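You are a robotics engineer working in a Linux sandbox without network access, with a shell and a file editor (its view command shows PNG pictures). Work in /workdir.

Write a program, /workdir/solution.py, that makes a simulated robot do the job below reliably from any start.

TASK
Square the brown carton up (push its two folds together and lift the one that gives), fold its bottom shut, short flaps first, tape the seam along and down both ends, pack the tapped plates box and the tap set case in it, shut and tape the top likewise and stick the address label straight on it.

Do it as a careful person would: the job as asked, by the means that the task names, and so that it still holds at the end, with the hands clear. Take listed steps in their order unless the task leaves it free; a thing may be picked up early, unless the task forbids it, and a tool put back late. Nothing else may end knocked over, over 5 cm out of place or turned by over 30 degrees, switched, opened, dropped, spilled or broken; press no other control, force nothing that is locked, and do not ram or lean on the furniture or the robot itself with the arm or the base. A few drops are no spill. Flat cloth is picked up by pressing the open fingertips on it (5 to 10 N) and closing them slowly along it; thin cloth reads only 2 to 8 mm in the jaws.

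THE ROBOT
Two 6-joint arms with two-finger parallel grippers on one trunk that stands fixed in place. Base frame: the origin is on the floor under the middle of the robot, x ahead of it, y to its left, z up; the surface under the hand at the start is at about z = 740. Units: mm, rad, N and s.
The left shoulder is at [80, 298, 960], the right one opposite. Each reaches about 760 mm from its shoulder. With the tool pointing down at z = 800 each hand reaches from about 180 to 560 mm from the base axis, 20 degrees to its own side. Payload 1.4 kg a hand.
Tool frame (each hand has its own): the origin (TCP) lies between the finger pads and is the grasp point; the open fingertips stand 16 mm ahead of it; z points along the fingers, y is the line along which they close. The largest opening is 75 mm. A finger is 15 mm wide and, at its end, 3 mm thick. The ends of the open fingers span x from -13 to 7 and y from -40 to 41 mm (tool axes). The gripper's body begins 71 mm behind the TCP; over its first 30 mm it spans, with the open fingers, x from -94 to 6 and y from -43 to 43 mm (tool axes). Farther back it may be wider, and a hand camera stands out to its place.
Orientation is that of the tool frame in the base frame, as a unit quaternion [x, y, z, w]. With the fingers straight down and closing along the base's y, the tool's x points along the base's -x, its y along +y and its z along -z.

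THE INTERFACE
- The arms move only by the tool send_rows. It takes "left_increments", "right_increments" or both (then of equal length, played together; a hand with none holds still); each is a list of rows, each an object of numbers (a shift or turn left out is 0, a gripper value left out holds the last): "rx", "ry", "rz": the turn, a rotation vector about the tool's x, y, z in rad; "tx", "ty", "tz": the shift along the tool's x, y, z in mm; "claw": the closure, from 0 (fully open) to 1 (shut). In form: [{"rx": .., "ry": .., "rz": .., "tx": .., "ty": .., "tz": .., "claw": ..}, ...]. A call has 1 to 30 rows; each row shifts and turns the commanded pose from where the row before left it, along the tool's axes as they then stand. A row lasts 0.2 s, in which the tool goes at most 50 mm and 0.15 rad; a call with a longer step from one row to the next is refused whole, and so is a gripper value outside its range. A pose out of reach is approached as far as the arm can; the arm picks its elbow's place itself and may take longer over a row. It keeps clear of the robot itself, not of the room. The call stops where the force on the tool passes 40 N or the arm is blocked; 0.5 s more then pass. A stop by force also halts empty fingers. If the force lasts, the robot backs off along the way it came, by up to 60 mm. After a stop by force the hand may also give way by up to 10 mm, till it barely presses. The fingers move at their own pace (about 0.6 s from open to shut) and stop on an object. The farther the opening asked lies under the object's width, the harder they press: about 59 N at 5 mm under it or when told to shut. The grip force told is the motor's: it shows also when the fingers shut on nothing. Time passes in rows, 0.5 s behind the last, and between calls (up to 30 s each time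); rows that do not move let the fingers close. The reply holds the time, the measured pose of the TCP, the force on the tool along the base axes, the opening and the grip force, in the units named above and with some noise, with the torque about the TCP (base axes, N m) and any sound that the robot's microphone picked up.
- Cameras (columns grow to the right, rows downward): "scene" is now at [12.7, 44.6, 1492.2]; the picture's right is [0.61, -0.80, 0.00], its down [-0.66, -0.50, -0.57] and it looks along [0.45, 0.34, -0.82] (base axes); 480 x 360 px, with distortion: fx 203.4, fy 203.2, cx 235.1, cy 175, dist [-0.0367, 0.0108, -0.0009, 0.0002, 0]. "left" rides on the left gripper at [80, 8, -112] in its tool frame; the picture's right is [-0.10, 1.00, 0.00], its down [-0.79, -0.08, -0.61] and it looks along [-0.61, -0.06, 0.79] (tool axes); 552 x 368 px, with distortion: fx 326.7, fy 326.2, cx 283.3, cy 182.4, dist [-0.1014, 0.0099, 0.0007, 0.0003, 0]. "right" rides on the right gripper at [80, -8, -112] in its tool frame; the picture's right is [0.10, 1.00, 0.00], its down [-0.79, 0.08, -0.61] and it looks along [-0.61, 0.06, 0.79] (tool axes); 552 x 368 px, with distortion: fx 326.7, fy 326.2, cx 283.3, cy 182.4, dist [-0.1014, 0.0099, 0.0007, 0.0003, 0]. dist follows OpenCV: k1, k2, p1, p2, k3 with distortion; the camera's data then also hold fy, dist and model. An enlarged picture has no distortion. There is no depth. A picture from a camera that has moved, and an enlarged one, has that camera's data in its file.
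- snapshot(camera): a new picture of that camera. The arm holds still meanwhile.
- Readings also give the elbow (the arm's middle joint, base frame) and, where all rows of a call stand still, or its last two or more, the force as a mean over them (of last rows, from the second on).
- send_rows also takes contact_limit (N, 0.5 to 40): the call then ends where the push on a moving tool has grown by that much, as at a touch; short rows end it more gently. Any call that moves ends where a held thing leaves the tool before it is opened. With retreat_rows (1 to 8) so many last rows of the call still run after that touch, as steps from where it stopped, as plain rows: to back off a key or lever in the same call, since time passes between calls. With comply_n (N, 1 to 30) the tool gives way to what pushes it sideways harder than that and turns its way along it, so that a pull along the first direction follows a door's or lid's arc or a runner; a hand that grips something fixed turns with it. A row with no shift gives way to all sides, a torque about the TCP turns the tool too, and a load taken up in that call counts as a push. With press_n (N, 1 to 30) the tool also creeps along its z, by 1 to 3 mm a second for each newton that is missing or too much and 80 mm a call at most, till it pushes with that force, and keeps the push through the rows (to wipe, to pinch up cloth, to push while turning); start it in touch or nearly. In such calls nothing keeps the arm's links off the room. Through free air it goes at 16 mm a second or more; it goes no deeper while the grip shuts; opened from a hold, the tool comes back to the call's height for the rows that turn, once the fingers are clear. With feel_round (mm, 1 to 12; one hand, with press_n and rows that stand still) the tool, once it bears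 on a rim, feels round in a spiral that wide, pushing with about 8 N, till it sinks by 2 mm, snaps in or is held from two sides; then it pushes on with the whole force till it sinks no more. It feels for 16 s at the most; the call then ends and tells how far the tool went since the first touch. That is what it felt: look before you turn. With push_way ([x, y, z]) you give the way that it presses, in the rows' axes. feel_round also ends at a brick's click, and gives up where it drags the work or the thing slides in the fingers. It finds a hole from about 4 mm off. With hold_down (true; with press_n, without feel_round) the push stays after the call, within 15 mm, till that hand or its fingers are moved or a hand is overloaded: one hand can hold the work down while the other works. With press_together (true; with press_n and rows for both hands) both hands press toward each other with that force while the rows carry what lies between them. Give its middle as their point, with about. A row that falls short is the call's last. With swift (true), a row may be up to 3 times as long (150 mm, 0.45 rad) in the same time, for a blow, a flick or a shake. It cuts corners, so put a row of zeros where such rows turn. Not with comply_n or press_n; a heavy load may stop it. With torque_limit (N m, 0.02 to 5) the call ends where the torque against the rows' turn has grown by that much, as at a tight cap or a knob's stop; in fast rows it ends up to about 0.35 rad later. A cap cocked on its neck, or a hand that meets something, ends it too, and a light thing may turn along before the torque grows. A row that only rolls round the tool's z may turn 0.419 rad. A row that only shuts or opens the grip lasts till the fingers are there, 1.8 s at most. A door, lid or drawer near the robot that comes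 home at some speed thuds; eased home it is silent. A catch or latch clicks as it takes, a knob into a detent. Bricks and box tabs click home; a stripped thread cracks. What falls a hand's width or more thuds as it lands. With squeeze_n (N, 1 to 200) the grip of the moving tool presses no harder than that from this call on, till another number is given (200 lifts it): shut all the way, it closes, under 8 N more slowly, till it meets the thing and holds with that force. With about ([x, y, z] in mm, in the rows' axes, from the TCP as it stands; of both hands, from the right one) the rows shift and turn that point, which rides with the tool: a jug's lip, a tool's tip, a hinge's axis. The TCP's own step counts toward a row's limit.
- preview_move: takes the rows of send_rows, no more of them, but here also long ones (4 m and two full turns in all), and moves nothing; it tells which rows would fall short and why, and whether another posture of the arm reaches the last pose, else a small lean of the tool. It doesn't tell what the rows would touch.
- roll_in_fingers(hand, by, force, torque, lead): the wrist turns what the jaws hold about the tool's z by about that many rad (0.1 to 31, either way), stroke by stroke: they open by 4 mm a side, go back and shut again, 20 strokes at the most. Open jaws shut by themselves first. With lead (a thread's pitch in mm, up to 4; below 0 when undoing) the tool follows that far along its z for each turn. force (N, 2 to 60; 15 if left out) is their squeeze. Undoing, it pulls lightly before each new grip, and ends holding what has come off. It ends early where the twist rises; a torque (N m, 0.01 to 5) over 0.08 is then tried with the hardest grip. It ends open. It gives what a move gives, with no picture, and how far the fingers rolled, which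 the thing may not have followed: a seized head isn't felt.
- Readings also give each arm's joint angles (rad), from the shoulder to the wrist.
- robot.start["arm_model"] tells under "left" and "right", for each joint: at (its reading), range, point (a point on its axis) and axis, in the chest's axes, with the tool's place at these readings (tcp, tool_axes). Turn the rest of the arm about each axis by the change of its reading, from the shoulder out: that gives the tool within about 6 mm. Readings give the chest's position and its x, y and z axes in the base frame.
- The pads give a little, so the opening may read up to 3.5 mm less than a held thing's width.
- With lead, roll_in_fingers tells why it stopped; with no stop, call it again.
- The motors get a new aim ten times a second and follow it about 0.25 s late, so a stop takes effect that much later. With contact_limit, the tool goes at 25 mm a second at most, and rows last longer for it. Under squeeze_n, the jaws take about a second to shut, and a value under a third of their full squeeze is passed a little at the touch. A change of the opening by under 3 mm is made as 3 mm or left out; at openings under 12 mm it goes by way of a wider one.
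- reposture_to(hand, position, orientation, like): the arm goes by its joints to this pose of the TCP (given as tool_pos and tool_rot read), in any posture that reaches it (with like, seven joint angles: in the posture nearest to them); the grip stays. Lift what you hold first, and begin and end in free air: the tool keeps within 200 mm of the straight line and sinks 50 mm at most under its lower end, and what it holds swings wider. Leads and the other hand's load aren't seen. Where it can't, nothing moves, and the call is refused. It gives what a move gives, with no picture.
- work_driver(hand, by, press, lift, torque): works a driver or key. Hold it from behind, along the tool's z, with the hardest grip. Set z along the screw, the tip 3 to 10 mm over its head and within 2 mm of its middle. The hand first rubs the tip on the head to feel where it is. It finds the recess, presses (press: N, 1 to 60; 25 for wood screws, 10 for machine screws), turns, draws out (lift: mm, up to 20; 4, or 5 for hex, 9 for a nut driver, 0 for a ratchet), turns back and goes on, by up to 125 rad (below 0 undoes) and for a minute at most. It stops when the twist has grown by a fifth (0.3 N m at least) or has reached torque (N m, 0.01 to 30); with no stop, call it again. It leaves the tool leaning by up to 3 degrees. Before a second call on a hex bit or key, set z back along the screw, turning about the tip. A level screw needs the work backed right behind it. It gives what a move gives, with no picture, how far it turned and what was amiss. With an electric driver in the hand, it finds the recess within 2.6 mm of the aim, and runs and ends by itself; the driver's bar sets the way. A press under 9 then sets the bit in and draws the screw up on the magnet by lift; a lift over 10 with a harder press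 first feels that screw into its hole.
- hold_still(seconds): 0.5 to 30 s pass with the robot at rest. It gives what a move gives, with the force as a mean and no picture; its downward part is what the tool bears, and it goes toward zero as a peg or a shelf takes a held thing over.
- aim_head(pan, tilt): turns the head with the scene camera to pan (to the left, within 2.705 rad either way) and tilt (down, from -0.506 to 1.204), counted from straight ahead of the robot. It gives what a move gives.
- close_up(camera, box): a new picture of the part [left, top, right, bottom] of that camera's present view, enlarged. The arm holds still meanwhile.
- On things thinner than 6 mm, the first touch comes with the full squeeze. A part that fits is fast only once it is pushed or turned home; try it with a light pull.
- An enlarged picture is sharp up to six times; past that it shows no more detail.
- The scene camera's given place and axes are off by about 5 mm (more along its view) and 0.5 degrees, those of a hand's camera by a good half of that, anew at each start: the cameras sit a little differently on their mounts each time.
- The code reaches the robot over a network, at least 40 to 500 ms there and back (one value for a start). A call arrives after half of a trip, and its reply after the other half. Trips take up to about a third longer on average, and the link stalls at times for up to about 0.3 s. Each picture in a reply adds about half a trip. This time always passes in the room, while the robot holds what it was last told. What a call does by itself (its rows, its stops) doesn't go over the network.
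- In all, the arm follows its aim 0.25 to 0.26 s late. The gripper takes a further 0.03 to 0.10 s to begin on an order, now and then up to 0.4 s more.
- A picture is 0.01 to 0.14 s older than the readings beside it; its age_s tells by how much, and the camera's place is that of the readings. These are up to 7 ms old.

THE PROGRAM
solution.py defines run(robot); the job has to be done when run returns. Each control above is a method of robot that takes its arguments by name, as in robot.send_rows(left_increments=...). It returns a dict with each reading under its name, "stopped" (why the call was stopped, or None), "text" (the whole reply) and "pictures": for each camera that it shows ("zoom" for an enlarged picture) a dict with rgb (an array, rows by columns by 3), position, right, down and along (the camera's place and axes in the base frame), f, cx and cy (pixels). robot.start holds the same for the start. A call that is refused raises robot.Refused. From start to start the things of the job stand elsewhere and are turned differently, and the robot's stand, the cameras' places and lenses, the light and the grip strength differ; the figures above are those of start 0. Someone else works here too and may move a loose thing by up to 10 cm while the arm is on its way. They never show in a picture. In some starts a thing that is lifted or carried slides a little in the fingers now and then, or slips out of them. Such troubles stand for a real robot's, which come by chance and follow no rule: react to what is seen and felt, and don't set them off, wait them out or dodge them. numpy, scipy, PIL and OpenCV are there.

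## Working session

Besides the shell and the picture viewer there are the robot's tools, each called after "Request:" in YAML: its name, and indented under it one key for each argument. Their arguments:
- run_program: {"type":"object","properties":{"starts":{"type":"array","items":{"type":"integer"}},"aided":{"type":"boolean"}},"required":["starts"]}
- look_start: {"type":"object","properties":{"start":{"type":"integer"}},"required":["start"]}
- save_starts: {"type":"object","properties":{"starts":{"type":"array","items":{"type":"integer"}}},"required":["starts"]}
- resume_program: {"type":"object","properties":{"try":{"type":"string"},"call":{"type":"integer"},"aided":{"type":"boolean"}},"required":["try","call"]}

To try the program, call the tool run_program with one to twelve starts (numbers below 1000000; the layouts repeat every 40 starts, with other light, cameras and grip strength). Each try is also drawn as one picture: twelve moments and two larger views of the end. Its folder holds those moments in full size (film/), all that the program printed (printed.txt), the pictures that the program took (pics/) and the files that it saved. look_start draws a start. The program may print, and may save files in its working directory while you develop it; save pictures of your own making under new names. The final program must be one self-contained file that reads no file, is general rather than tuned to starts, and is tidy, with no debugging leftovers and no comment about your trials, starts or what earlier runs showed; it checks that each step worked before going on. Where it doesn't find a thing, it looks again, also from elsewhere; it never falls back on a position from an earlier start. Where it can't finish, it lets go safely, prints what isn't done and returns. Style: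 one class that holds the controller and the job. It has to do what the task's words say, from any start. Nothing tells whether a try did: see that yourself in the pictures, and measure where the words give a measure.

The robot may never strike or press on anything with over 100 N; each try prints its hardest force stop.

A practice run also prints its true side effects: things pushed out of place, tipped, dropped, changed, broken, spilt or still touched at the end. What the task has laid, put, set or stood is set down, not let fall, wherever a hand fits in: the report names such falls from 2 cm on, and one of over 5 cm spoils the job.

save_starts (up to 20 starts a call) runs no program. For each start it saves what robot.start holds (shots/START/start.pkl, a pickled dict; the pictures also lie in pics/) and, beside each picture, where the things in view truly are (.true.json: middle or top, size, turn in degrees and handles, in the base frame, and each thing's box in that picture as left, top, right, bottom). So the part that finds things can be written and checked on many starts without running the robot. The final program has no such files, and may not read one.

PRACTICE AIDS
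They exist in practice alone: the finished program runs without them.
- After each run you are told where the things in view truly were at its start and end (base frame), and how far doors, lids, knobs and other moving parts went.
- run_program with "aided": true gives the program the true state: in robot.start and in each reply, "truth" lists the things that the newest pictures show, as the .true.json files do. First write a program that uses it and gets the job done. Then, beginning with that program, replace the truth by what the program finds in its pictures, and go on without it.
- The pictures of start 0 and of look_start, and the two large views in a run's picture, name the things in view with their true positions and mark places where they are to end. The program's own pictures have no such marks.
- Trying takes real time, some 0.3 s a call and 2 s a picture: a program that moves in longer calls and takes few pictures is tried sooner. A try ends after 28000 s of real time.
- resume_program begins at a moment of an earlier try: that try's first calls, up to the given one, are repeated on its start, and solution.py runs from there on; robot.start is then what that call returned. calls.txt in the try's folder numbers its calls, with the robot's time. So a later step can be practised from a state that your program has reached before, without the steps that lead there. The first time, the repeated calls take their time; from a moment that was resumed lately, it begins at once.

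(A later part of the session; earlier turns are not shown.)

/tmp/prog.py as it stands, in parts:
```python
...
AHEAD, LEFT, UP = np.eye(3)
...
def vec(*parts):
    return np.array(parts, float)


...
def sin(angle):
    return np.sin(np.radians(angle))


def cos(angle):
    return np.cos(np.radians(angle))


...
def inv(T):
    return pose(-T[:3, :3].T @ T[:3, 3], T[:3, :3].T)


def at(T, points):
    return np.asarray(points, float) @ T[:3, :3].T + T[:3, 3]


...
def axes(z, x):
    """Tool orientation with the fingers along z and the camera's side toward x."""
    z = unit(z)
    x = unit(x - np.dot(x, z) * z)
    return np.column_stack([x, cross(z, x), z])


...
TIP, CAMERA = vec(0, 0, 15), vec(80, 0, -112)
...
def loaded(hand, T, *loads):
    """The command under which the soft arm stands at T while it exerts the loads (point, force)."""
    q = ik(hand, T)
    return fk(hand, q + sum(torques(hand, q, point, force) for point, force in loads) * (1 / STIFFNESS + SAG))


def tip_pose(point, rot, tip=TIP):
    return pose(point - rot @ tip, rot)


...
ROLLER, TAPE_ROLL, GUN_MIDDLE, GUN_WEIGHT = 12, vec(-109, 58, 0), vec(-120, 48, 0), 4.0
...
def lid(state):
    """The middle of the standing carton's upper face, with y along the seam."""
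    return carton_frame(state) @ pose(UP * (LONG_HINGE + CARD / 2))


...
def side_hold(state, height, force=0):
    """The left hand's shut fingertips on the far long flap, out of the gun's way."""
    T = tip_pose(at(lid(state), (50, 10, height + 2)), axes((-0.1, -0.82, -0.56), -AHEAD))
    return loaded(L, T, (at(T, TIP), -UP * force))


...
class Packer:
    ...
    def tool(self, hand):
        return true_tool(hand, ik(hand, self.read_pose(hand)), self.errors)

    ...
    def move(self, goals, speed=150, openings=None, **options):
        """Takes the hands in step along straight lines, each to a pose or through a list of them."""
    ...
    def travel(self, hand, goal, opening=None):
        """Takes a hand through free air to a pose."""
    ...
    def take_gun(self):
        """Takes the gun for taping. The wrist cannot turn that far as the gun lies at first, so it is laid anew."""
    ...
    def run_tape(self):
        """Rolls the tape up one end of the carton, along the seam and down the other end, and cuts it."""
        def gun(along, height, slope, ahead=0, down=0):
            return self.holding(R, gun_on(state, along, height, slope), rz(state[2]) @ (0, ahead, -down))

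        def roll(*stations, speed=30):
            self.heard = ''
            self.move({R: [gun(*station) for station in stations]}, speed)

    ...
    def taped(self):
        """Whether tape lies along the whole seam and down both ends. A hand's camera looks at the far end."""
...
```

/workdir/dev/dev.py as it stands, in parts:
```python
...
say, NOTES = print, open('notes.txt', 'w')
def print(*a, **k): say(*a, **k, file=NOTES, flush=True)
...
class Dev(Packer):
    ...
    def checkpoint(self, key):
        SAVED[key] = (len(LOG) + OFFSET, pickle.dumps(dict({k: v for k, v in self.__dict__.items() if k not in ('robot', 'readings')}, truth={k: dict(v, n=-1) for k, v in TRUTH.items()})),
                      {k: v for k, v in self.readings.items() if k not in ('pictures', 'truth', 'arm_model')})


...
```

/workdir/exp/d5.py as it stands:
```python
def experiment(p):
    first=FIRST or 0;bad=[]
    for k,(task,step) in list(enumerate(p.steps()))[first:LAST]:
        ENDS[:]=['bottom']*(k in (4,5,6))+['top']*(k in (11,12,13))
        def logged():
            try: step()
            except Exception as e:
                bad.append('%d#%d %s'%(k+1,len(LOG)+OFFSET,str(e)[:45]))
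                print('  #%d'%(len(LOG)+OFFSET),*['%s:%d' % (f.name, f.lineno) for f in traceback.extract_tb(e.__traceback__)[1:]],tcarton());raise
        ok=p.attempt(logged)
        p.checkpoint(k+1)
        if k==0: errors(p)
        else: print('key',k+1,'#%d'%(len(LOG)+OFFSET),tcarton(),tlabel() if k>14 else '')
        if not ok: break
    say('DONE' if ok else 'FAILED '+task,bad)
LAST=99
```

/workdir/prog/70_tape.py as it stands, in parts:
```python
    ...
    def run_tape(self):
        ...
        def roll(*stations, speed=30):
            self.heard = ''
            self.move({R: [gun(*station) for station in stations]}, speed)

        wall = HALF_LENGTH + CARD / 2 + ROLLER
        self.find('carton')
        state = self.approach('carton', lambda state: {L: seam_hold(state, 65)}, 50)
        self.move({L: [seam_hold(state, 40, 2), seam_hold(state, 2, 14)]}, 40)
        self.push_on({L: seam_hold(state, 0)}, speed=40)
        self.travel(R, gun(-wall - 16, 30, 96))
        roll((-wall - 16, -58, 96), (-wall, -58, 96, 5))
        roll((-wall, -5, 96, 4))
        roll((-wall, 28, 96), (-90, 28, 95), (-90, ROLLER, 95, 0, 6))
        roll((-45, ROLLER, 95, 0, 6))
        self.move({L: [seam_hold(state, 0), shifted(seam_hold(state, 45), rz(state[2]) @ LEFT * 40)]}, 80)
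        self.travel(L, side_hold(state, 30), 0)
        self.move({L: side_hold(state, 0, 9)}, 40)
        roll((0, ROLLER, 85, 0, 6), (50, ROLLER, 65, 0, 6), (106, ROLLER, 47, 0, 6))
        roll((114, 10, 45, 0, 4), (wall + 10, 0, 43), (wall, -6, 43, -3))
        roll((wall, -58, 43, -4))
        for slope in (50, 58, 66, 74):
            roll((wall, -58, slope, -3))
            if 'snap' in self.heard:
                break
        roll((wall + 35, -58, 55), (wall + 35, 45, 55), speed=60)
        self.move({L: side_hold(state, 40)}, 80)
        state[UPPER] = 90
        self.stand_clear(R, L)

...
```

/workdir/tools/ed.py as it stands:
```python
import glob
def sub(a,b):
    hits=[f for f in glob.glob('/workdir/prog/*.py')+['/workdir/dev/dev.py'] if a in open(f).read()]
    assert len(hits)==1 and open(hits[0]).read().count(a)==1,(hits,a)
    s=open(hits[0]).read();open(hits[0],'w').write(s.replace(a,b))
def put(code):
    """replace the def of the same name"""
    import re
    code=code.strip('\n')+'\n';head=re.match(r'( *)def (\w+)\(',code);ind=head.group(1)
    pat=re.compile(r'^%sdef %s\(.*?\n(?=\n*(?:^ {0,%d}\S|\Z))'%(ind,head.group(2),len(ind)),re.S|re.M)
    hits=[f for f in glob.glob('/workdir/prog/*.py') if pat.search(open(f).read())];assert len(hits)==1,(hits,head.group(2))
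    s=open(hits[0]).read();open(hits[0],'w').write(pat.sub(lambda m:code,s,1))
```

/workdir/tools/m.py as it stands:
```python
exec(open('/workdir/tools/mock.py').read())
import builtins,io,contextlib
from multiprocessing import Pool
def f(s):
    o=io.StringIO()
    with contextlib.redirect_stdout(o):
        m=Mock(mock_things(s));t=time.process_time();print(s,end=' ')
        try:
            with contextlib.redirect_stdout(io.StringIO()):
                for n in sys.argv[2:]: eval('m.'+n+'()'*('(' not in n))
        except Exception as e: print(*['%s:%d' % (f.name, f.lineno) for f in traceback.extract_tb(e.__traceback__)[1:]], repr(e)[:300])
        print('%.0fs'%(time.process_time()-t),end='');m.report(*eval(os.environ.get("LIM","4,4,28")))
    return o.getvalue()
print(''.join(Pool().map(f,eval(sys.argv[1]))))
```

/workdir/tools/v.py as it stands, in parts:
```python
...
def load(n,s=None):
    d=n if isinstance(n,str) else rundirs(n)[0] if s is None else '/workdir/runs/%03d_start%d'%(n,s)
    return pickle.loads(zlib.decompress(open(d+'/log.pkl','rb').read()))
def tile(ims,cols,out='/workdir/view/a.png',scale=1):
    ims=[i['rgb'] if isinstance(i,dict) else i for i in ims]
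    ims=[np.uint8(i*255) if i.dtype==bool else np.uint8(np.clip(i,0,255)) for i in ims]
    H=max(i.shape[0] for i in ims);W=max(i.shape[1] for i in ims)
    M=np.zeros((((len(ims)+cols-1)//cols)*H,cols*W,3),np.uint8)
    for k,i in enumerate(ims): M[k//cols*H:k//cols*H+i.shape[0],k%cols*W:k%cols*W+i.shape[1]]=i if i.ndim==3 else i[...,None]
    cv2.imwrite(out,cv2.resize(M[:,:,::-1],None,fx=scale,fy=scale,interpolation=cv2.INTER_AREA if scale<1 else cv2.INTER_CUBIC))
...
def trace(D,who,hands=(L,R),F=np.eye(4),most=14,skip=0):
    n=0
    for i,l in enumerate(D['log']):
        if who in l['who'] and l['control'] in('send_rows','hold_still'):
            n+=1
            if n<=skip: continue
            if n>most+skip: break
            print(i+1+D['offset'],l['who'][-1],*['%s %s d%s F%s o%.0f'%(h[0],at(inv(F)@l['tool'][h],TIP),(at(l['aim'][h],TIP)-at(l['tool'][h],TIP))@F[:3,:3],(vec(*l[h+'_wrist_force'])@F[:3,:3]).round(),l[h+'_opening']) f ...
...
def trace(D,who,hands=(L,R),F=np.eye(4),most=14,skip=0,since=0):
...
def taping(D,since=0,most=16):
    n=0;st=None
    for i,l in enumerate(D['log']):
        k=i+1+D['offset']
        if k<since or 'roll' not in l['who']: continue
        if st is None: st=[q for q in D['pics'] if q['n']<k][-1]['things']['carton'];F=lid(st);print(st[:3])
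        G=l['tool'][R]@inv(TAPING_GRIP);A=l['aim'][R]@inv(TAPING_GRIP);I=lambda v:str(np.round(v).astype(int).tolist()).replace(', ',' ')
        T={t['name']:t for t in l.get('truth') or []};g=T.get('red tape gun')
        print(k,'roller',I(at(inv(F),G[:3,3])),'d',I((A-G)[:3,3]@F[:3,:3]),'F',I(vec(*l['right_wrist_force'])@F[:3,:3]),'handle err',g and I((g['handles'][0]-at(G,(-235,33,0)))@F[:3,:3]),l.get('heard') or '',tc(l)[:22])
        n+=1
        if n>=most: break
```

View /workdir/view/a.png

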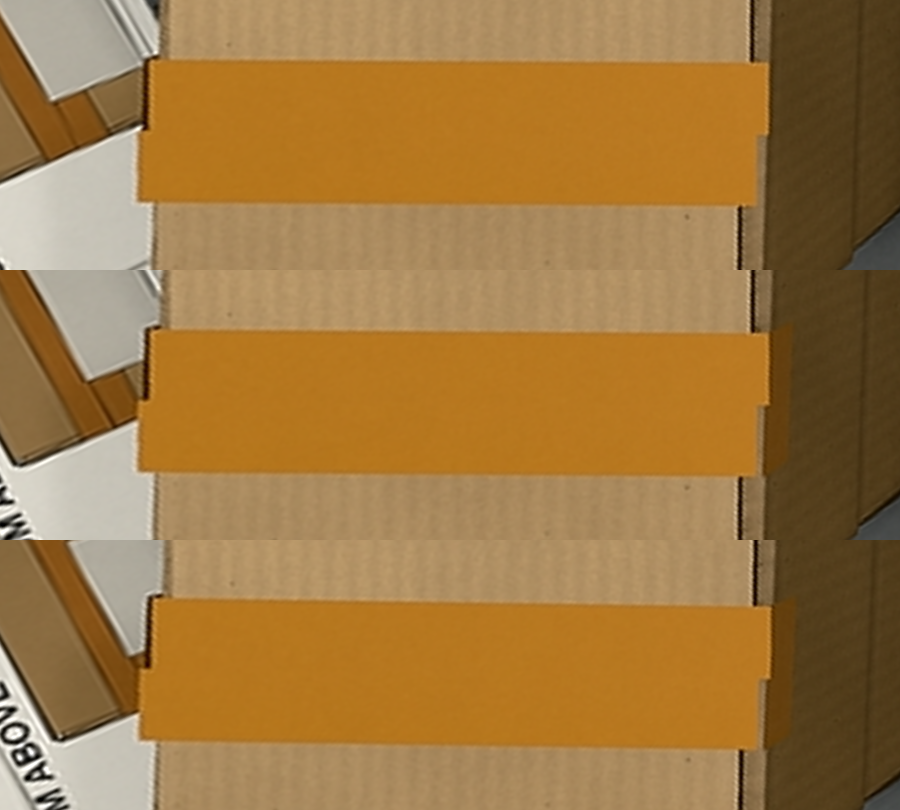

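```bash
cd /workdir
python3 - <<'E'
exec(open('/workdir/tools/ed.py').read())
sub('''            self.move({R: [gun(*station) for station in stations]}, speed)
''','''            self.move({R: [gun(*station) for station in stations]}, speed)
            return (inv(lid(state)) @ self.tool(R) @ inv(self.held[R][1]))[:3, 3]
''')
sub("        roll((-wall, -5, 96, 4))\n        roll((-wall, 28, 96),","        roll((-wall, -10, 96, 4))\n        roll((-wall, 0, 96, 1), (-wall, 28, 96),")
sub("side_hold(state, 0, 9)","side_hold(state, 0, 11)")
sub('''        roll((0, ROLLER, 85, 0, 6), (50, ROLLER, 65, 0, 6), (106, ROLLER, 47, 0, 6))
        roll((114, 10, 45, 0, 4), (wall + 10, 0, 43), (wall, -6, 43, -3))
        roll((wall, -58, 43, -4))
        for slope in (50, 58, 66, 74):
            roll((wall, -58, slope, -3))
''','''        level = roll((0, ROLLER, 85, 0, 6), (50, ROLLER, 65, 0, 6), (85, ROLLER, 54, 0, 6))[2] - ROLLER
        roll((106, ROLLER, 47, 0, 6), (114, 10, 45, 0, 4), (wall + 10, 0, 43), (wall + 10, level - 16, 43))
        face = roll((wall, level - 16, 43, -2))[1]
        end = 2 * level - 71 - roll((face, level - 15, 43, -3.5))[2]
        roll((face, end, 43, -3.5), speed=20)
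        for slope in (50, 58, 66, 74):
            roll((face, end, slope, -3))
''')
E
./build -r 068_start1 6 exp/d5.py
```

```text
resume 068_start1 322
```

Request:
resume_program:
  try: "068_start1"
  call: 322
  aided: true

```text
start 1: the program ran to its end; ended at 1080 s after 162 calls; force stops 0; side effects: none; picture: runs/069_start1/film.png
truly, at the start (base frame, mm): brown carton middle [423.0, -47.0, 742.0], turned -80.0 degrees; tapped plates box middle [333.0, 189.0, 762.0], turned -58.0 degrees; brown carton inside top [384.0, -54.0, 813.0], turned -80.0 degrees; tap set case middle [476.0, 280.0, 754.0], turned -118.0 degrees; address label middle [607.0, 229.0, 815.0], turned -92.0 degrees; brown carton left bottom flap middle [342.0, -31.0, 748.0], turned to 0.0 degrees (shut 90.0, open 0.0); brown carton front bottom flap middle [343.0, -61.0, 742.0], turned to 0.0 degrees (shut 90.0, open 0.0); brown carton back bottom flap middle [366.0, -199.0, 751.0], turned to 0.0 degrees (shut 90.0, open 0.0); brown carton left wall middle [418.0, -18.0, 748.0], turned to 2.0 degrees (shut 90.0, open 0.0); brown carton left top flap middle [495.0, -5.0, 748.0], turned to 0.0 degrees (shut 90.0, open 0.0); label feeder middle [633.0, 227.0, 777.0], turned -92.0 degrees; brown carton back wall middle [446.0, -185.0, 751.0], turned to 178.0 degrees (shut 90.0, open 0.0); brown carton front top flap middle [503.0, -34.0, 742.0], turned to 0.0 degrees (shut 90.0, open 0.0); brown carton back top flap middle [527.0, -172.0, 751.0], turned to 0.0 degrees (shut 90.0, open 0.0); red tape gun middle [431.0, -356.0, 769.0], turned 13.0 degrees; leaflet middle [695.0, -73.0, 873.0], turned -91.0 degrees
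truly, at the end (base frame, mm): brown carton middle [407.0, -137.0, 856.0], turned -26.0 degrees; tapped plates box middle [361.0, 422.0, 762.0], turned 1.0 degrees; brown carton inside top [438.0, -73.0, 896.0], turned -26.0 degrees; tap set case middle [357.0, 541.0, 754.0], turned -180.0 degrees; address label middle [607.0, 229.0, 815.0], turned -92.0 degrees
truly, parts that move: brown carton left bottom flap turns from 90 (shut) to 0 (open) degrees: 0 at the start, -1 to 100.3 on the way, 90 at the end; brown carton front bottom flap turns from 90 (shut) to 0 (open) degrees: 0 at the start, 0 to 90.4 on the way, 90.3 at the end; brown carton back bottom flap turns from 90 (shut) to 0 (open) degrees: 0 at the start, -0.3 to 90.4 on the way, 90.3 at the end; brown carton left wall turns from 90 (shut) to 0 (open) degrees: 2 at the start, 2 to 88.3 on the way, 88.3 at the end; brown carton left top flap turns from 90 (shut) to 0 (open) degrees: 0 at the start, 0 to 1.4 on the way, 1.2 at the end; brown carton back wall turns from 90 (shut) to 0 (open) degrees: 178 at the start, 89.3 to 178 on the way, 91.7 at the end; brown carton front top flap turns from 90 (shut) to 0 (open) degrees: 0 at the start, 0 to 5.4 on the way, 0.3 at the end; brown carton back top flap turns from 90 (shut) to 0 (open) degrees: 0 at the start, -5.3 to 8.6 on the way, -1.4 at the end
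FAILED tape the bottom ['7#377 the tape has a gap', '7#425 the tape has a gap', '7#473 the tape has a gap']
```

```bash
cd /workdir && cat > /tmp/a.py <<'E'
exec(open('/workdir/tools/v.py').read())
D=load(69,1);ims=[]
for n in (377,425,473):
    ims+=[q for q in D['pics'] if q['n']<=n][-1:]
tile(ims,3,scale=.7)
taping(D,most=13)
trace(D,'run_tape',(L,),lid([q for q in D['pics'] if q['n']<350][-1]['things']['carton']),14,since=355)
E
python3 /tmp/a.py| sed 's/handle err//'
```

```text
[407.5 -43.5  58.4]
350 roller [2 -108 -55] d [-3 62 17] F [1 -8 -3]  [5 -2 5]  [407.5 -40.  856. ] y5
351 roller [-1 -109 -9] d [3 48 16] F [-1 -2 -5]  [6 -2 5] rip, rip [407.5 -40.  856. ] y5
352 roller [-6 -92 6] d [2 -9 0] F [-1 2 -2]  [7 1 6] rip [407.5 -41.  856. ] y5
353 roller [-2 -53 7] d [-2 -3 -1] F [0 -2 2]  [6 1 6] rip [407.5 -41.  856. ] y5
358 roller [-2 36 8] d [-8 6 -7] F [1 -1 3]  [5 2 4] rip, rip, rip, rip [405.5 -44.  856. ] y5
359 roller [-5 85 8] d [0 9 -6] F [0 0 2]  [3 3 3] rip, rip, rip [405.5 -44.  856. ] y5
360 roller [0 126 -19] d [4 -8 14] F [0 0 -3]  [3 5 1] rip [404.5 -45.  856. ] y5
361 roller [-2 110 -16] d [-5 -19 19] F [1 4 -4]  [2 7 1]  [405.5 -45.  856. ] y5
362 roller [-3 104 -16] d [-11 -30 26] F [1 5 -4]  [3 8 1] rip [408.5 -47.  856. ] y6
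363 roller [-3 105 -58] d [-12 -30 23] F [0 3 -3]  [3 7 2]  [408.5 -47.  856. ] y6
364 roller [1 106 -60] d [-8 -30 22] F [0 5 -5]  [3 7 2] snap [408.5 -47.  856. ] y6
365 roller [2 150 47] d [7 -6 13] F [0 0 -5]  [2 5 1]  [408.5 -47.5 856. ] y6
397 roller [6 -126 -56] d [-8 76 18] F [0 -6 -4]  [5 -2 5]  [421.  -57.5 856. ] y6
355 travel l[366 53 41] d[-2 1 -1] F[1 -1 -1] o0 [407.5 -40.  856. ] y58.0 t90 w[88.3]
356 travel l[51 7 32] d[-1 3 0] F[0 -2 0] o0 [407.5 -40.  856. ] y58.0 t90 w[88.3]
357 move l[52 10 -2] d[12 4 -30] F[3 2 14] o0 [405.5 -44.  856. ] y58.0 t90 w[88.3]
358 move l[52 10 -2] d[13 4 -30] F[3 1 13] o0 [405.5 -44.  856. ] y58.0 t90 w[88.3]
359 move l[52 10 -2] d[13 4 -30] F[2 2 14] o0 [405.5 -44.  856. ] y58.0 t90 w[88.3]
360 move l[51 11 -2] d[13 4 -30] F[2 0 14] o0 [404.5 -45.  856. ] y58.0 t90 w[88.3]
361 move l[51 10 -2] d[13 4 -30] F[1 2 14] o0 [405.5 -45.  856. ] y58.0 t90 w[88.3]
362 move l[51 8 -2] d[13 7 -30] F[2 2 13] o0 [408.5 -47.  856. ] y60.0 t90 w[88.3]
363 move l[51 8 -2] d[13 7 -30] F[0 0 14] o0 [408.5 -47.  856. ] y60.0 t90 w[88.3]
364 move l[51 8 -2] d[14 7 -30] F[0 0 12] o0 [408.5 -47.  856. ] y60.0 t90 w[88.3]
365 move l[51 8 -2] d[14 7 -30] F[1 1 14] o0 [408.5 -47.5 856. ] y60.0 t90 w[88.3]
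366 move l[52 7 39] d[-2 3 3] F[0 0 -1] o0 [410. -45. 856.] y60.0 t90 w[88.3]
367 travel l[52 7 39] d[-2 3 3] F[1 -1 -1] o0 [410. -45. 856.] y60.0 t90 w[88.3]
368 travel l[52 7 39] d[-2 3 3] F[0 0 -1] o0 [410. -45. 856.] y60.0 t90 w[88.3]
```

View /workdir/view/a.png

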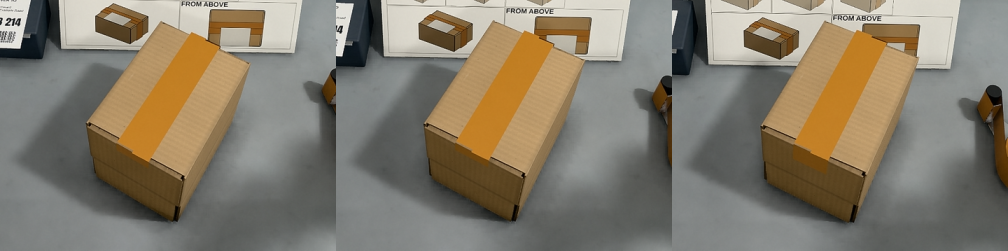

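```bash
cd /workdir && cat > /tmp/a.py <<'E'
exec(open('/workdir/tools/v.py').read())
D=load(69,1)
taping(D,since=407,most=5);taping(D,since=455,most=5);taping(load(57),since=[i+1+load(57)['offset'] for i,l in enumerate(load(57)['log']) if 'roll' in l['who']][-7],most=6)
E
python3 /tmp/a.py| sed 's/handle err//'; python3 - <<'E'
exec(open('/workdir/tools/ed.py').read())
sub("side_hold(state, 0, 11)","side_hold(state, 0, 17)")
sub("level - 15, 43, -3.5","level - 15, 43, -5.5")
sub("roll((face, end, 43, -3.5), speed=20)","roll((face, end, 43, -5.5), speed=20)")
E
cat > exp/d4.py <<'E'
def experiment(p):
    p.take_gun();p.checkpoint('gun');p.run_tape();say(p.taped())
E
./build -r 068_start1 6 exp/d4.py
```

```text
[410.1 -47.6  59.3]
407 roller [-8 102 -28] d [2 -10 14] F [1 0 -5]  [4 7 0]  [419. -60. 856.] y60.0
408 roller [-5 93 -30] d [-8 -26 22] F [-2 1 -4]  [4 8 2]  [419.5 -60.5 856. ] y6
409 roller [-5 93 -77] d [-9 -26 22] F [0 2 -4]  [3 7 2]  [419.5 -60.5 856. ] y6
410 roller [-1 93 -75] d [-5 -25 17] F [0 4 -3]  [3 7 2]  [421. -62. 856.] y61.0
411 roller [12 101 -73] d [-11 -35 15] F [-1 7 0]  [3 8 3]  [423.5 -62.5 856. ] y6
[426.6 -64.1  61.7]
455 roller [-5 102 -26] d [1 -8 15] F [0 2 -4]  [3 6 0]  [433.5 -73.  856. ] y6
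456 roller [0 95 -27] d [-12 -26 23] F [1 4 -3]  [4 7 2] rip [435. -74. 856.] y63.0
457 roller [1 95 -73] d [-12 -26 22] F [0 5 -4]  [3 8 2]  [435. -74. 856.] y63.0
458 roller [7 96 -71] d [-10 -26 19] F [0 5 -1]  [4 8 2]  [435.5 -75.  856. ] y6
459 roller [18 102 -67] d [-13 -35 17] F [-1 7 -1]  [4 8 3]  [437.5 -75.5 856. ] y6
[406.4 -42.   51.2]
541 roller [0 -59 10] d [-5 4 -4] F [1 -1 3]  [8 -7 2] rip [415.5 -43.  787. ] y5
546 roller [0 30 11] d [-10 10 -9] F [-1 0 1]  [8 -7 -1] rip, rip, rip, rip [415.5 -43.  787. ] y5
547 roller [0 100 11] d [2 19 -10] F [0 0 0]  [7 -8 -2] rip, rip, rip, rip [415.5 -43.  787. ] y5
548 roller [3 106 5] d [-16 -26 17] F [0 5 0]  [8 -2 -2]  [415.5 -43.  787. ] y5
549 roller [0 110 -54] d [-19 -38 28] F [-1 5 -4]  [8 -3 -1] rip, snap, rip [416.5 -44.5 787. ] y5
550 roller [2 111 -56] d [-12 -32 22] F [0 4 -4]  [7 -4 -2] snap [416.5 -44.5 787. ] y5
resume 068_start1 322
```

Request:
resume_program:
  try: "068_start1"
  call: 322
  aided: true

```text
start 1: the program ran to its end; ended at 801 s after 58 calls; force stops 0; side effects: tape gun on the floor; picture: runs/070_start1/film.png
truly, at the start (base frame, mm): brown carton middle [423.0, -47.0, 742.0], turned -80.0 degrees; tapped plates box middle [333.0, 189.0, 762.0], turned -58.0 degrees; brown carton inside top [384.0, -54.0, 813.0], turned -80.0 degrees; tap set case middle [476.0, 280.0, 754.0], turned -118.0 degrees; address label middle [607.0, 229.0, 815.0], turned -92.0 degrees; brown carton left bottom flap middle [342.0, -31.0, 748.0], turned to 0.0 degrees (shut 90.0, open 0.0); brown carton front bottom flap middle [343.0, -61.0, 742.0], turned to 0.0 degrees (shut 90.0, open 0.0); brown carton back bottom flap middle [366.0, -199.0, 751.0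], turned to 0.0 degrees (shut 90.0, open 0.0); brown carton left wall middle [418.0, -18.0, 748.0], turned to 2.0 degrees (shut 90.0, open 0.0); brown carton left top flap middle [495.0, -5.0, 748.0], turned to 0.0 degrees (shut 90.0, open 0.0); label feeder middle [633.0, 227.0, 777.0], turned -92.0 degrees; brown carton back wall middle [446.0, -185.0, 751.0], turned to 178.0 degrees (shut 90.0, open 0.0); brown carton front top flap middle [503.0, -34.0, 742.0], turned to 0.0 degrees (shut 90.0, open 0.0); brown carton back top flap middle [527.0, -172.0, 751.0], turned to 0.0 degrees (shut 90.0, open 0.0); red tape gun middle [431.0, -356.0, 769.0], turned 13.0 degrees; leaflet middle [695.0, -73.0, 873.0], turned -91.0 degrees
truly, at the end (base frame, mm): brown carton middle [449.0, 64.0, 856.0], turned -25.0 degrees; tapped plates box middle [361.0, 422.0, 762.0], turned 1.0 degrees; brown carton inside top [479.0, 129.0, 896.0], turned -25.0 degrees; address label middle [607.0, 229.0, 815.0], turned -92.0 degrees
truly, parts that move: brown carton left bottom flap turns from 90 (shut) to 0 (open) degrees: 0 at the start, 0 to 90 on the way, 89.9 at the end; brown carton front bottom flap turns from 90 (shut) to 0 (open) degrees: 0 at the start, 0 to 90.4 on the way, 90.2 at the end; brown carton back bottom flap turns from 90 (shut) to 0 (open) degrees: 0 at the start, 0 to 90.4 on the way, 90.3 at the end; brown carton left wall turns from 90 (shut) to 0 (open) degrees: 2 at the start, 2 to 88.3 on the way, 88.3 at the end; brown carton left top flap turns from 90 (shut) to 0 (open) degrees: 0 at the start, 0 to 1.3 on the way, 1.2 at the end; brown carton back wall turns from 90 (shut) to 0 (open) degrees: 178 at the start, 91.7 to 178 on the way, 91.7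 at the end; brown carton front top flap turns from 90 (shut) to 0 (open) degrees: 0 at the start, 0 to 6.6 on the way, 1.4 at the end; brown carton back top flap turns from 90 (shut) to 0 (open) degrees: 0 at the start, -3.9 to 1.8 on the way, 1.4 at the end
experiment:1796 taped:1509 travel:960 play:863 RuntimeError('a pose was out of reach')
```

```bash
cd /workdir && cat > /tmp/a.py <<'E'
exec(open('/workdir/tools/v.py').read())
D=load(70,1)
taping(D,since=359,most=7);tile(D['pics'][-4:-1],3,scale=.7)
E
python3 /tmp/a.py| sed 's/handle err//'
```

```text
[407.5 -43.6  58.5]
359 roller [-6 85 7] d [1 9 -5] F [0 0 2]  [4 4 4] rip, rip, rip [404.5 -46.  856. ] y5
360 roller [0 126 -20] d [4 -8 13] F [-1 -1 -3]  [2 6 2]  [404.5 -46.  856. ] y5
361 roller [-3 109 -17] d [-4 -18 18] F [-2 1 -5]  [3 8 2]  [404.5 -46.  856. ] y5
362 roller [-2 105 -17] d [-24 -46 35] F [1 7 -4]  [3 9 3] rip [405.5 -46.5 856. ] y5
363 roller [-2 105 -59] d [-25 -46 32] F [0 6 -4]  [3 9 3] rip, rip [405.5 -47.  856. ] y5
364 roller [1 107 -60] d [-9 -31 21] F [-1 4 -4]  [3 7 3] snap [405.5 -47.  856. ] y5
365 roller [1 151 47] d [8 -7 13] F [-1 -1 -4]  [3 6 2]  [405.5 -47.5 856. ] y5
```

View /workdir/view/a.png

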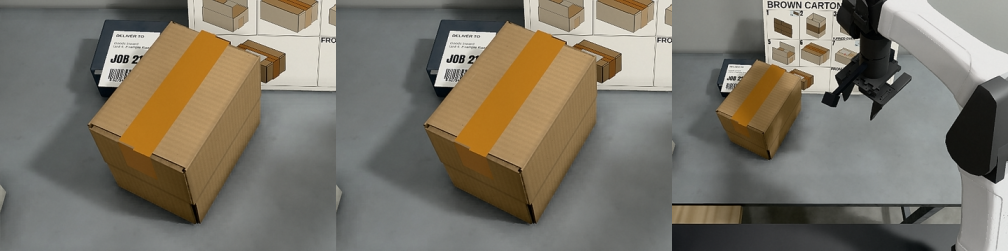

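```bash
cd /workdir && cat > /tmp/a.py <<'E'
exec(open('/workdir/tools/v.py').read())
D=load(70,1)
trace(D,'run_tape',since=365);print([l.get('heard') for l in D['log'][42:50]])
E
python3 /tmp/a.py; cat runs/070_start1/notes.txt | cut -c1-250
```

```text
365 move l[425 6 900] d[5 23 -45] F[0 1 21] o0 r[219 91 1122] d[5 0 12] F[0 -1 -4] o22 [405.5 -47.5 856. ] y59.0 t90 w[88.3]
366 move l[428 5 942] d[-3 -1 4] F[-1 1 -1] o0 r[219 91 1122] d[5 0 12] F[0 -1 -5] o22 [420.5 -41.5 882.5] y57.0 t79 w[88.3]
367 travel l[428 5 942] d[-3 -1 4] F[-1 0 0] o0 r[244 -605 1244] d[-4 -3 6] F[0 0 -4] o22 [420.  -42.  882.5] y57.0 t79 w[88.3]
368 travel l[428 5 942] d[-3 -1 4] F[0 0 0] o0 r[432 -411 1095] d[5 -6 14] F[0 2 -6] o22 [420.  -42.  882.5] y57.0 t79 w[88.3]
369 travel l[264 487 994] d[-3 1 -1] F[-1 2 0] o0 r[432 -411 1095] d[5 -6 14] F[0 0 -5] o22 [481.5 128.5 856. ] y65.0 t90 w[88.3]
[None, None, None, None, None, None, None, None]
  there? gun right True [ 5.5  3.5 -0.3] 0.89 pic 2
  #375 ['experiment', 'taped', 'travel']  ['right hand out of reach, approached as far as the arm can: row 21 (row 21: joint 4 at its end (1 is at the shoulder); short by 29.0 mm and 0.07 rad)', 'heard: thud, thud']
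calls 58 pics 12 cpu 4
```

```bash
cd /workdir
python3 - <<'E'
exec(open('/workdir/tools/ed.py').read())
put('''
def side_hold(state, back, force=0):
    """The left hand's open fingertips on the far long flap, out of the gun's way."""
    T = lid(state) @ tip_pose(vec(52, 10, 1), axes((-sin(50), 0, -cos(50)), AHEAD), vec(7, 0, 15 + back))
    return loaded(L, T, (at(T, TIP), -UP * force))
''')
sub("self.travel(L, side_hold(state, 30), 0)","self.travel(L, side_hold(state, 45), 70)")
sub("self.move({L: side_hold(state, 0, 17)}, 40)","self.move({L: [side_hold(state, 0), side_hold(state, 0, 16)]}, 40)")
sub("self.move({L: side_hold(state, 40)}, 80)","self.move({L: [side_hold(state, 0), side_hold(state, 45)]}, 60)")
sub("(-wall, -58, 96, 5))","(-wall, -58, 96, 5.5))")
sub("roll((-wall, -10, 96, 4))","roll((-wall, -10, 96, 5.5))")
s=open('/workdir/prog/70_tape.py').read().replace(", 0, 6)",", 0, 8)");open('/workdir/prog/70_tape.py','w').write(s)
E
LIM=4,4,40 OMP_NUM_THREADS=1 python3 tools/m.py "[1,2,3,5]" staged tape "staged(90)" tape;./build -r 070_start1 gun exp/d4.py
```

```text
1 5s
     ('run_tape:1479', 'left') [-18.7  62.9  53.4] 
     ('run_tape:1480', 'left') [-14.8  39.3  22.5] 
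     ('run_tape:1481', 'right') [47.6 70.  26.1] 
     ('run_tape:1482', 'right') [35.  13.  25.2] 
     ('run_tape:1483', 'right') [34.4 14.9 28.8] 
     ('run_tape:1484', 'right') [34.4 23.1 29.7] 
     ('run_tape:1485', 'right') [34.4 -3.4 37.1] ('robot', 11)
     ('run_tape:1487', 'right') [33.8  1.1 27.7] ('robot', 11)
     ('run_tape:1490', 'right') [35.   9.2 23.6] 
     ('run_tape:1491', 'left') [-18.7  44.1  35.7] 
     ('stand_clear:969', 'left') [-18.7  63.  371.9] 
2 6s
     ('run_tape:1479', 'left') [-10.1  55.5  43.2] 
     ('run_tape:1480', 'left') [-7.4 49.6 22.6] 
     ('run_tape:1481', 'right') [46.7 58.7 26.5] 
     ('run_tape:1482', 'right') [32.5 -0.9 24.3] ('robot', 28)
     ('run_tape:1483', 'right') [31.8  1.  29. ] ('robot', 28)
     ('run_tape:1484', 'right') [31.7  9.5 30.2] 
     ('run_tape:1485', 'right') [ 31.8 -15.3  37. ] ('robot', 11)
     ('run_tape:1487', 'right') [33.3 -9.9 28.8] ('robot', 23)
     ('run_tape:1490', 'right') [34.6 -3.3 23.9] ('robot', 23)
     ('run_tape:1491', 'left') [-10.1  54.3  35.8] 
     ('stand_clear:969', 'left') [-10.1  67.7 368.6] 
3 6s
     ('run_tape:1479', 'left') [-10.1  55.5  43.2] 
     ('run_tape:1480', 'left') [-7.4 42.  22.6] 
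     ('run_tape:1481', 'right') [46.7 58.7 26.5] 
     ('run_tape:1482', 'right') [32.5 -0.9 24.3] ('robot', 28)
     ('run_tape:1483', 'right') [31.8  1.  29. ] ('robot', 28)
     ('run_tape:1484', 'right') [31.7  9.5 30.2] 
     ('run_tape:1485', 'right') [ 31.8 -15.3  37. ] ('robot', 11)
     ('run_tape:1487', 'right') [33.3 -9.9 28.8] ('robot', 23)
     ('run_tape:1490', 'right') [34.6 -3.3 23.9] ('robot', 23)
     ('run_tape:1491', 'left') [-10.1  46.5  35.8] 
     ('stand_clear:969', 'left') [-10.1  65.8 368.6] 
5 6s
     ('run_tape:1479', 'left') [-18.7  65.8  53.4] 
     ('run_tape:1480', 'left') [-14.8  59.4  22.5] 
     ('run_tape:1481', 'right') [47.6 70.  26.1] 
     ('run_tape:1482', 'right') [35.  13.  25.2] 
     ('run_tape:1483', 'right') [34.4 14.9 28.8] 
     ('run_tape:1484', 'right') [34.4 23.1 29.7] 
     ('run_tape:1485', 'right') [34.4 -3.4 37.1] ('robot', 11)
     ('run_tape:1487', 'right') [33.8  1.1 27.7] ('robot', 11)
     ('run_tape:1490', 'right') [35.   9.2 23.6] 
     ('run_tape:1491', 'left') [-18.7  63.5  35.7] 
     ('stand_clear:969', 'left') [-18.7  69.9 371.9] 

resume 070_start1 341
```

```bash
cd /workdir && wc -l prog/* && ls exp tools && cat build show
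```

```text
  352 prog/10_geometry.py
  163 prog/15_poses.py
  279 prog/20_vision.py
  176 prog/30_motion.py
  153 prog/40_look.py
   65 prog/50_handling.py
  240 prog/60_carton.py
   82 prog/70_tape.py
   27 prog/80_pack.py
   49 prog/85_label.py
   65 prog/90_job.py
 1651 total
exp:
d1.py
d2.py
d3.py
d4.py
d5.py
e1.py
e10.py
e11.py
e12.py
e13.py
e14.py
e15.py
e16.py
e17.py
e18.py
e19.py
e2.py
e20.py
e3.py
e4.py
e5.py
e6.py
e7.py
e8.py
e9.py
gun.py

tools:
cal.py
cal2.py
cal3.py
cal4.py
cal5.py
cal6.py
cal7.py
col.py
ed.py
lay.py
m.py
mock.py
mont.py
tile.py
u.py
v.py
#!/usr/bin/env python3
"""build [final] | [-r RUN[_startS] KEY] exp files"""
import sys,glob,pickle,zlib,base64,os,py_compile
os.chdir('/workdir');a=sys.argv[1:]
s=''.join(open(f).read() for f in sorted(glob.glob('prog/*.py')))
open('/tmp/prog.py','w').write(s)
if a!=['final']:
    res,off,key=None,0,None
    if a and a[0]=='-r':
        d=glob.glob('runs/%s*'%a[1])[0] if '_' not in a[1] else 'runs/'+a[1]
        D=pickle.loads(zlib.decompress(open(glob.glob(d+'/**/log.pkl',recursive=True)[0],'rb').read()))
        key=int(a[2]) if a[2].isdigit() else a[2]
        off,state,readings=D['saved'][key];res=base64.b64encode(zlib.compress(pickle.dumps((state,readings)))).decode()
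        print('resume',os.path.basename(d),off);a=a[3:]
    s+='\n\nRESUME, OFFSET, FIRST = %r, %d, %r\n'%(res,off,key)+open('dev/dev.py').read()+''.join(open(f).read() for f in a)
open('solution.py','w').write(s);py_compile.compile('solution.py',doraise=True)
#!/usr/bin/env python3
import sys,re,glob
s=''.join(open(f).read() for f in sorted(glob.glob('/workdir/prog/*.py')))
for n in sys.argv[1:]:
    for m in re.finditer(r'^( *)def %s\('%n,s,re.M):
        print(re.compile(r'.*?\n(?=\n*(?:^ {0,%d}\S|\Z))'%len(m.group(1)),re.S|re.M).match(s,m.start()).group(0))
```

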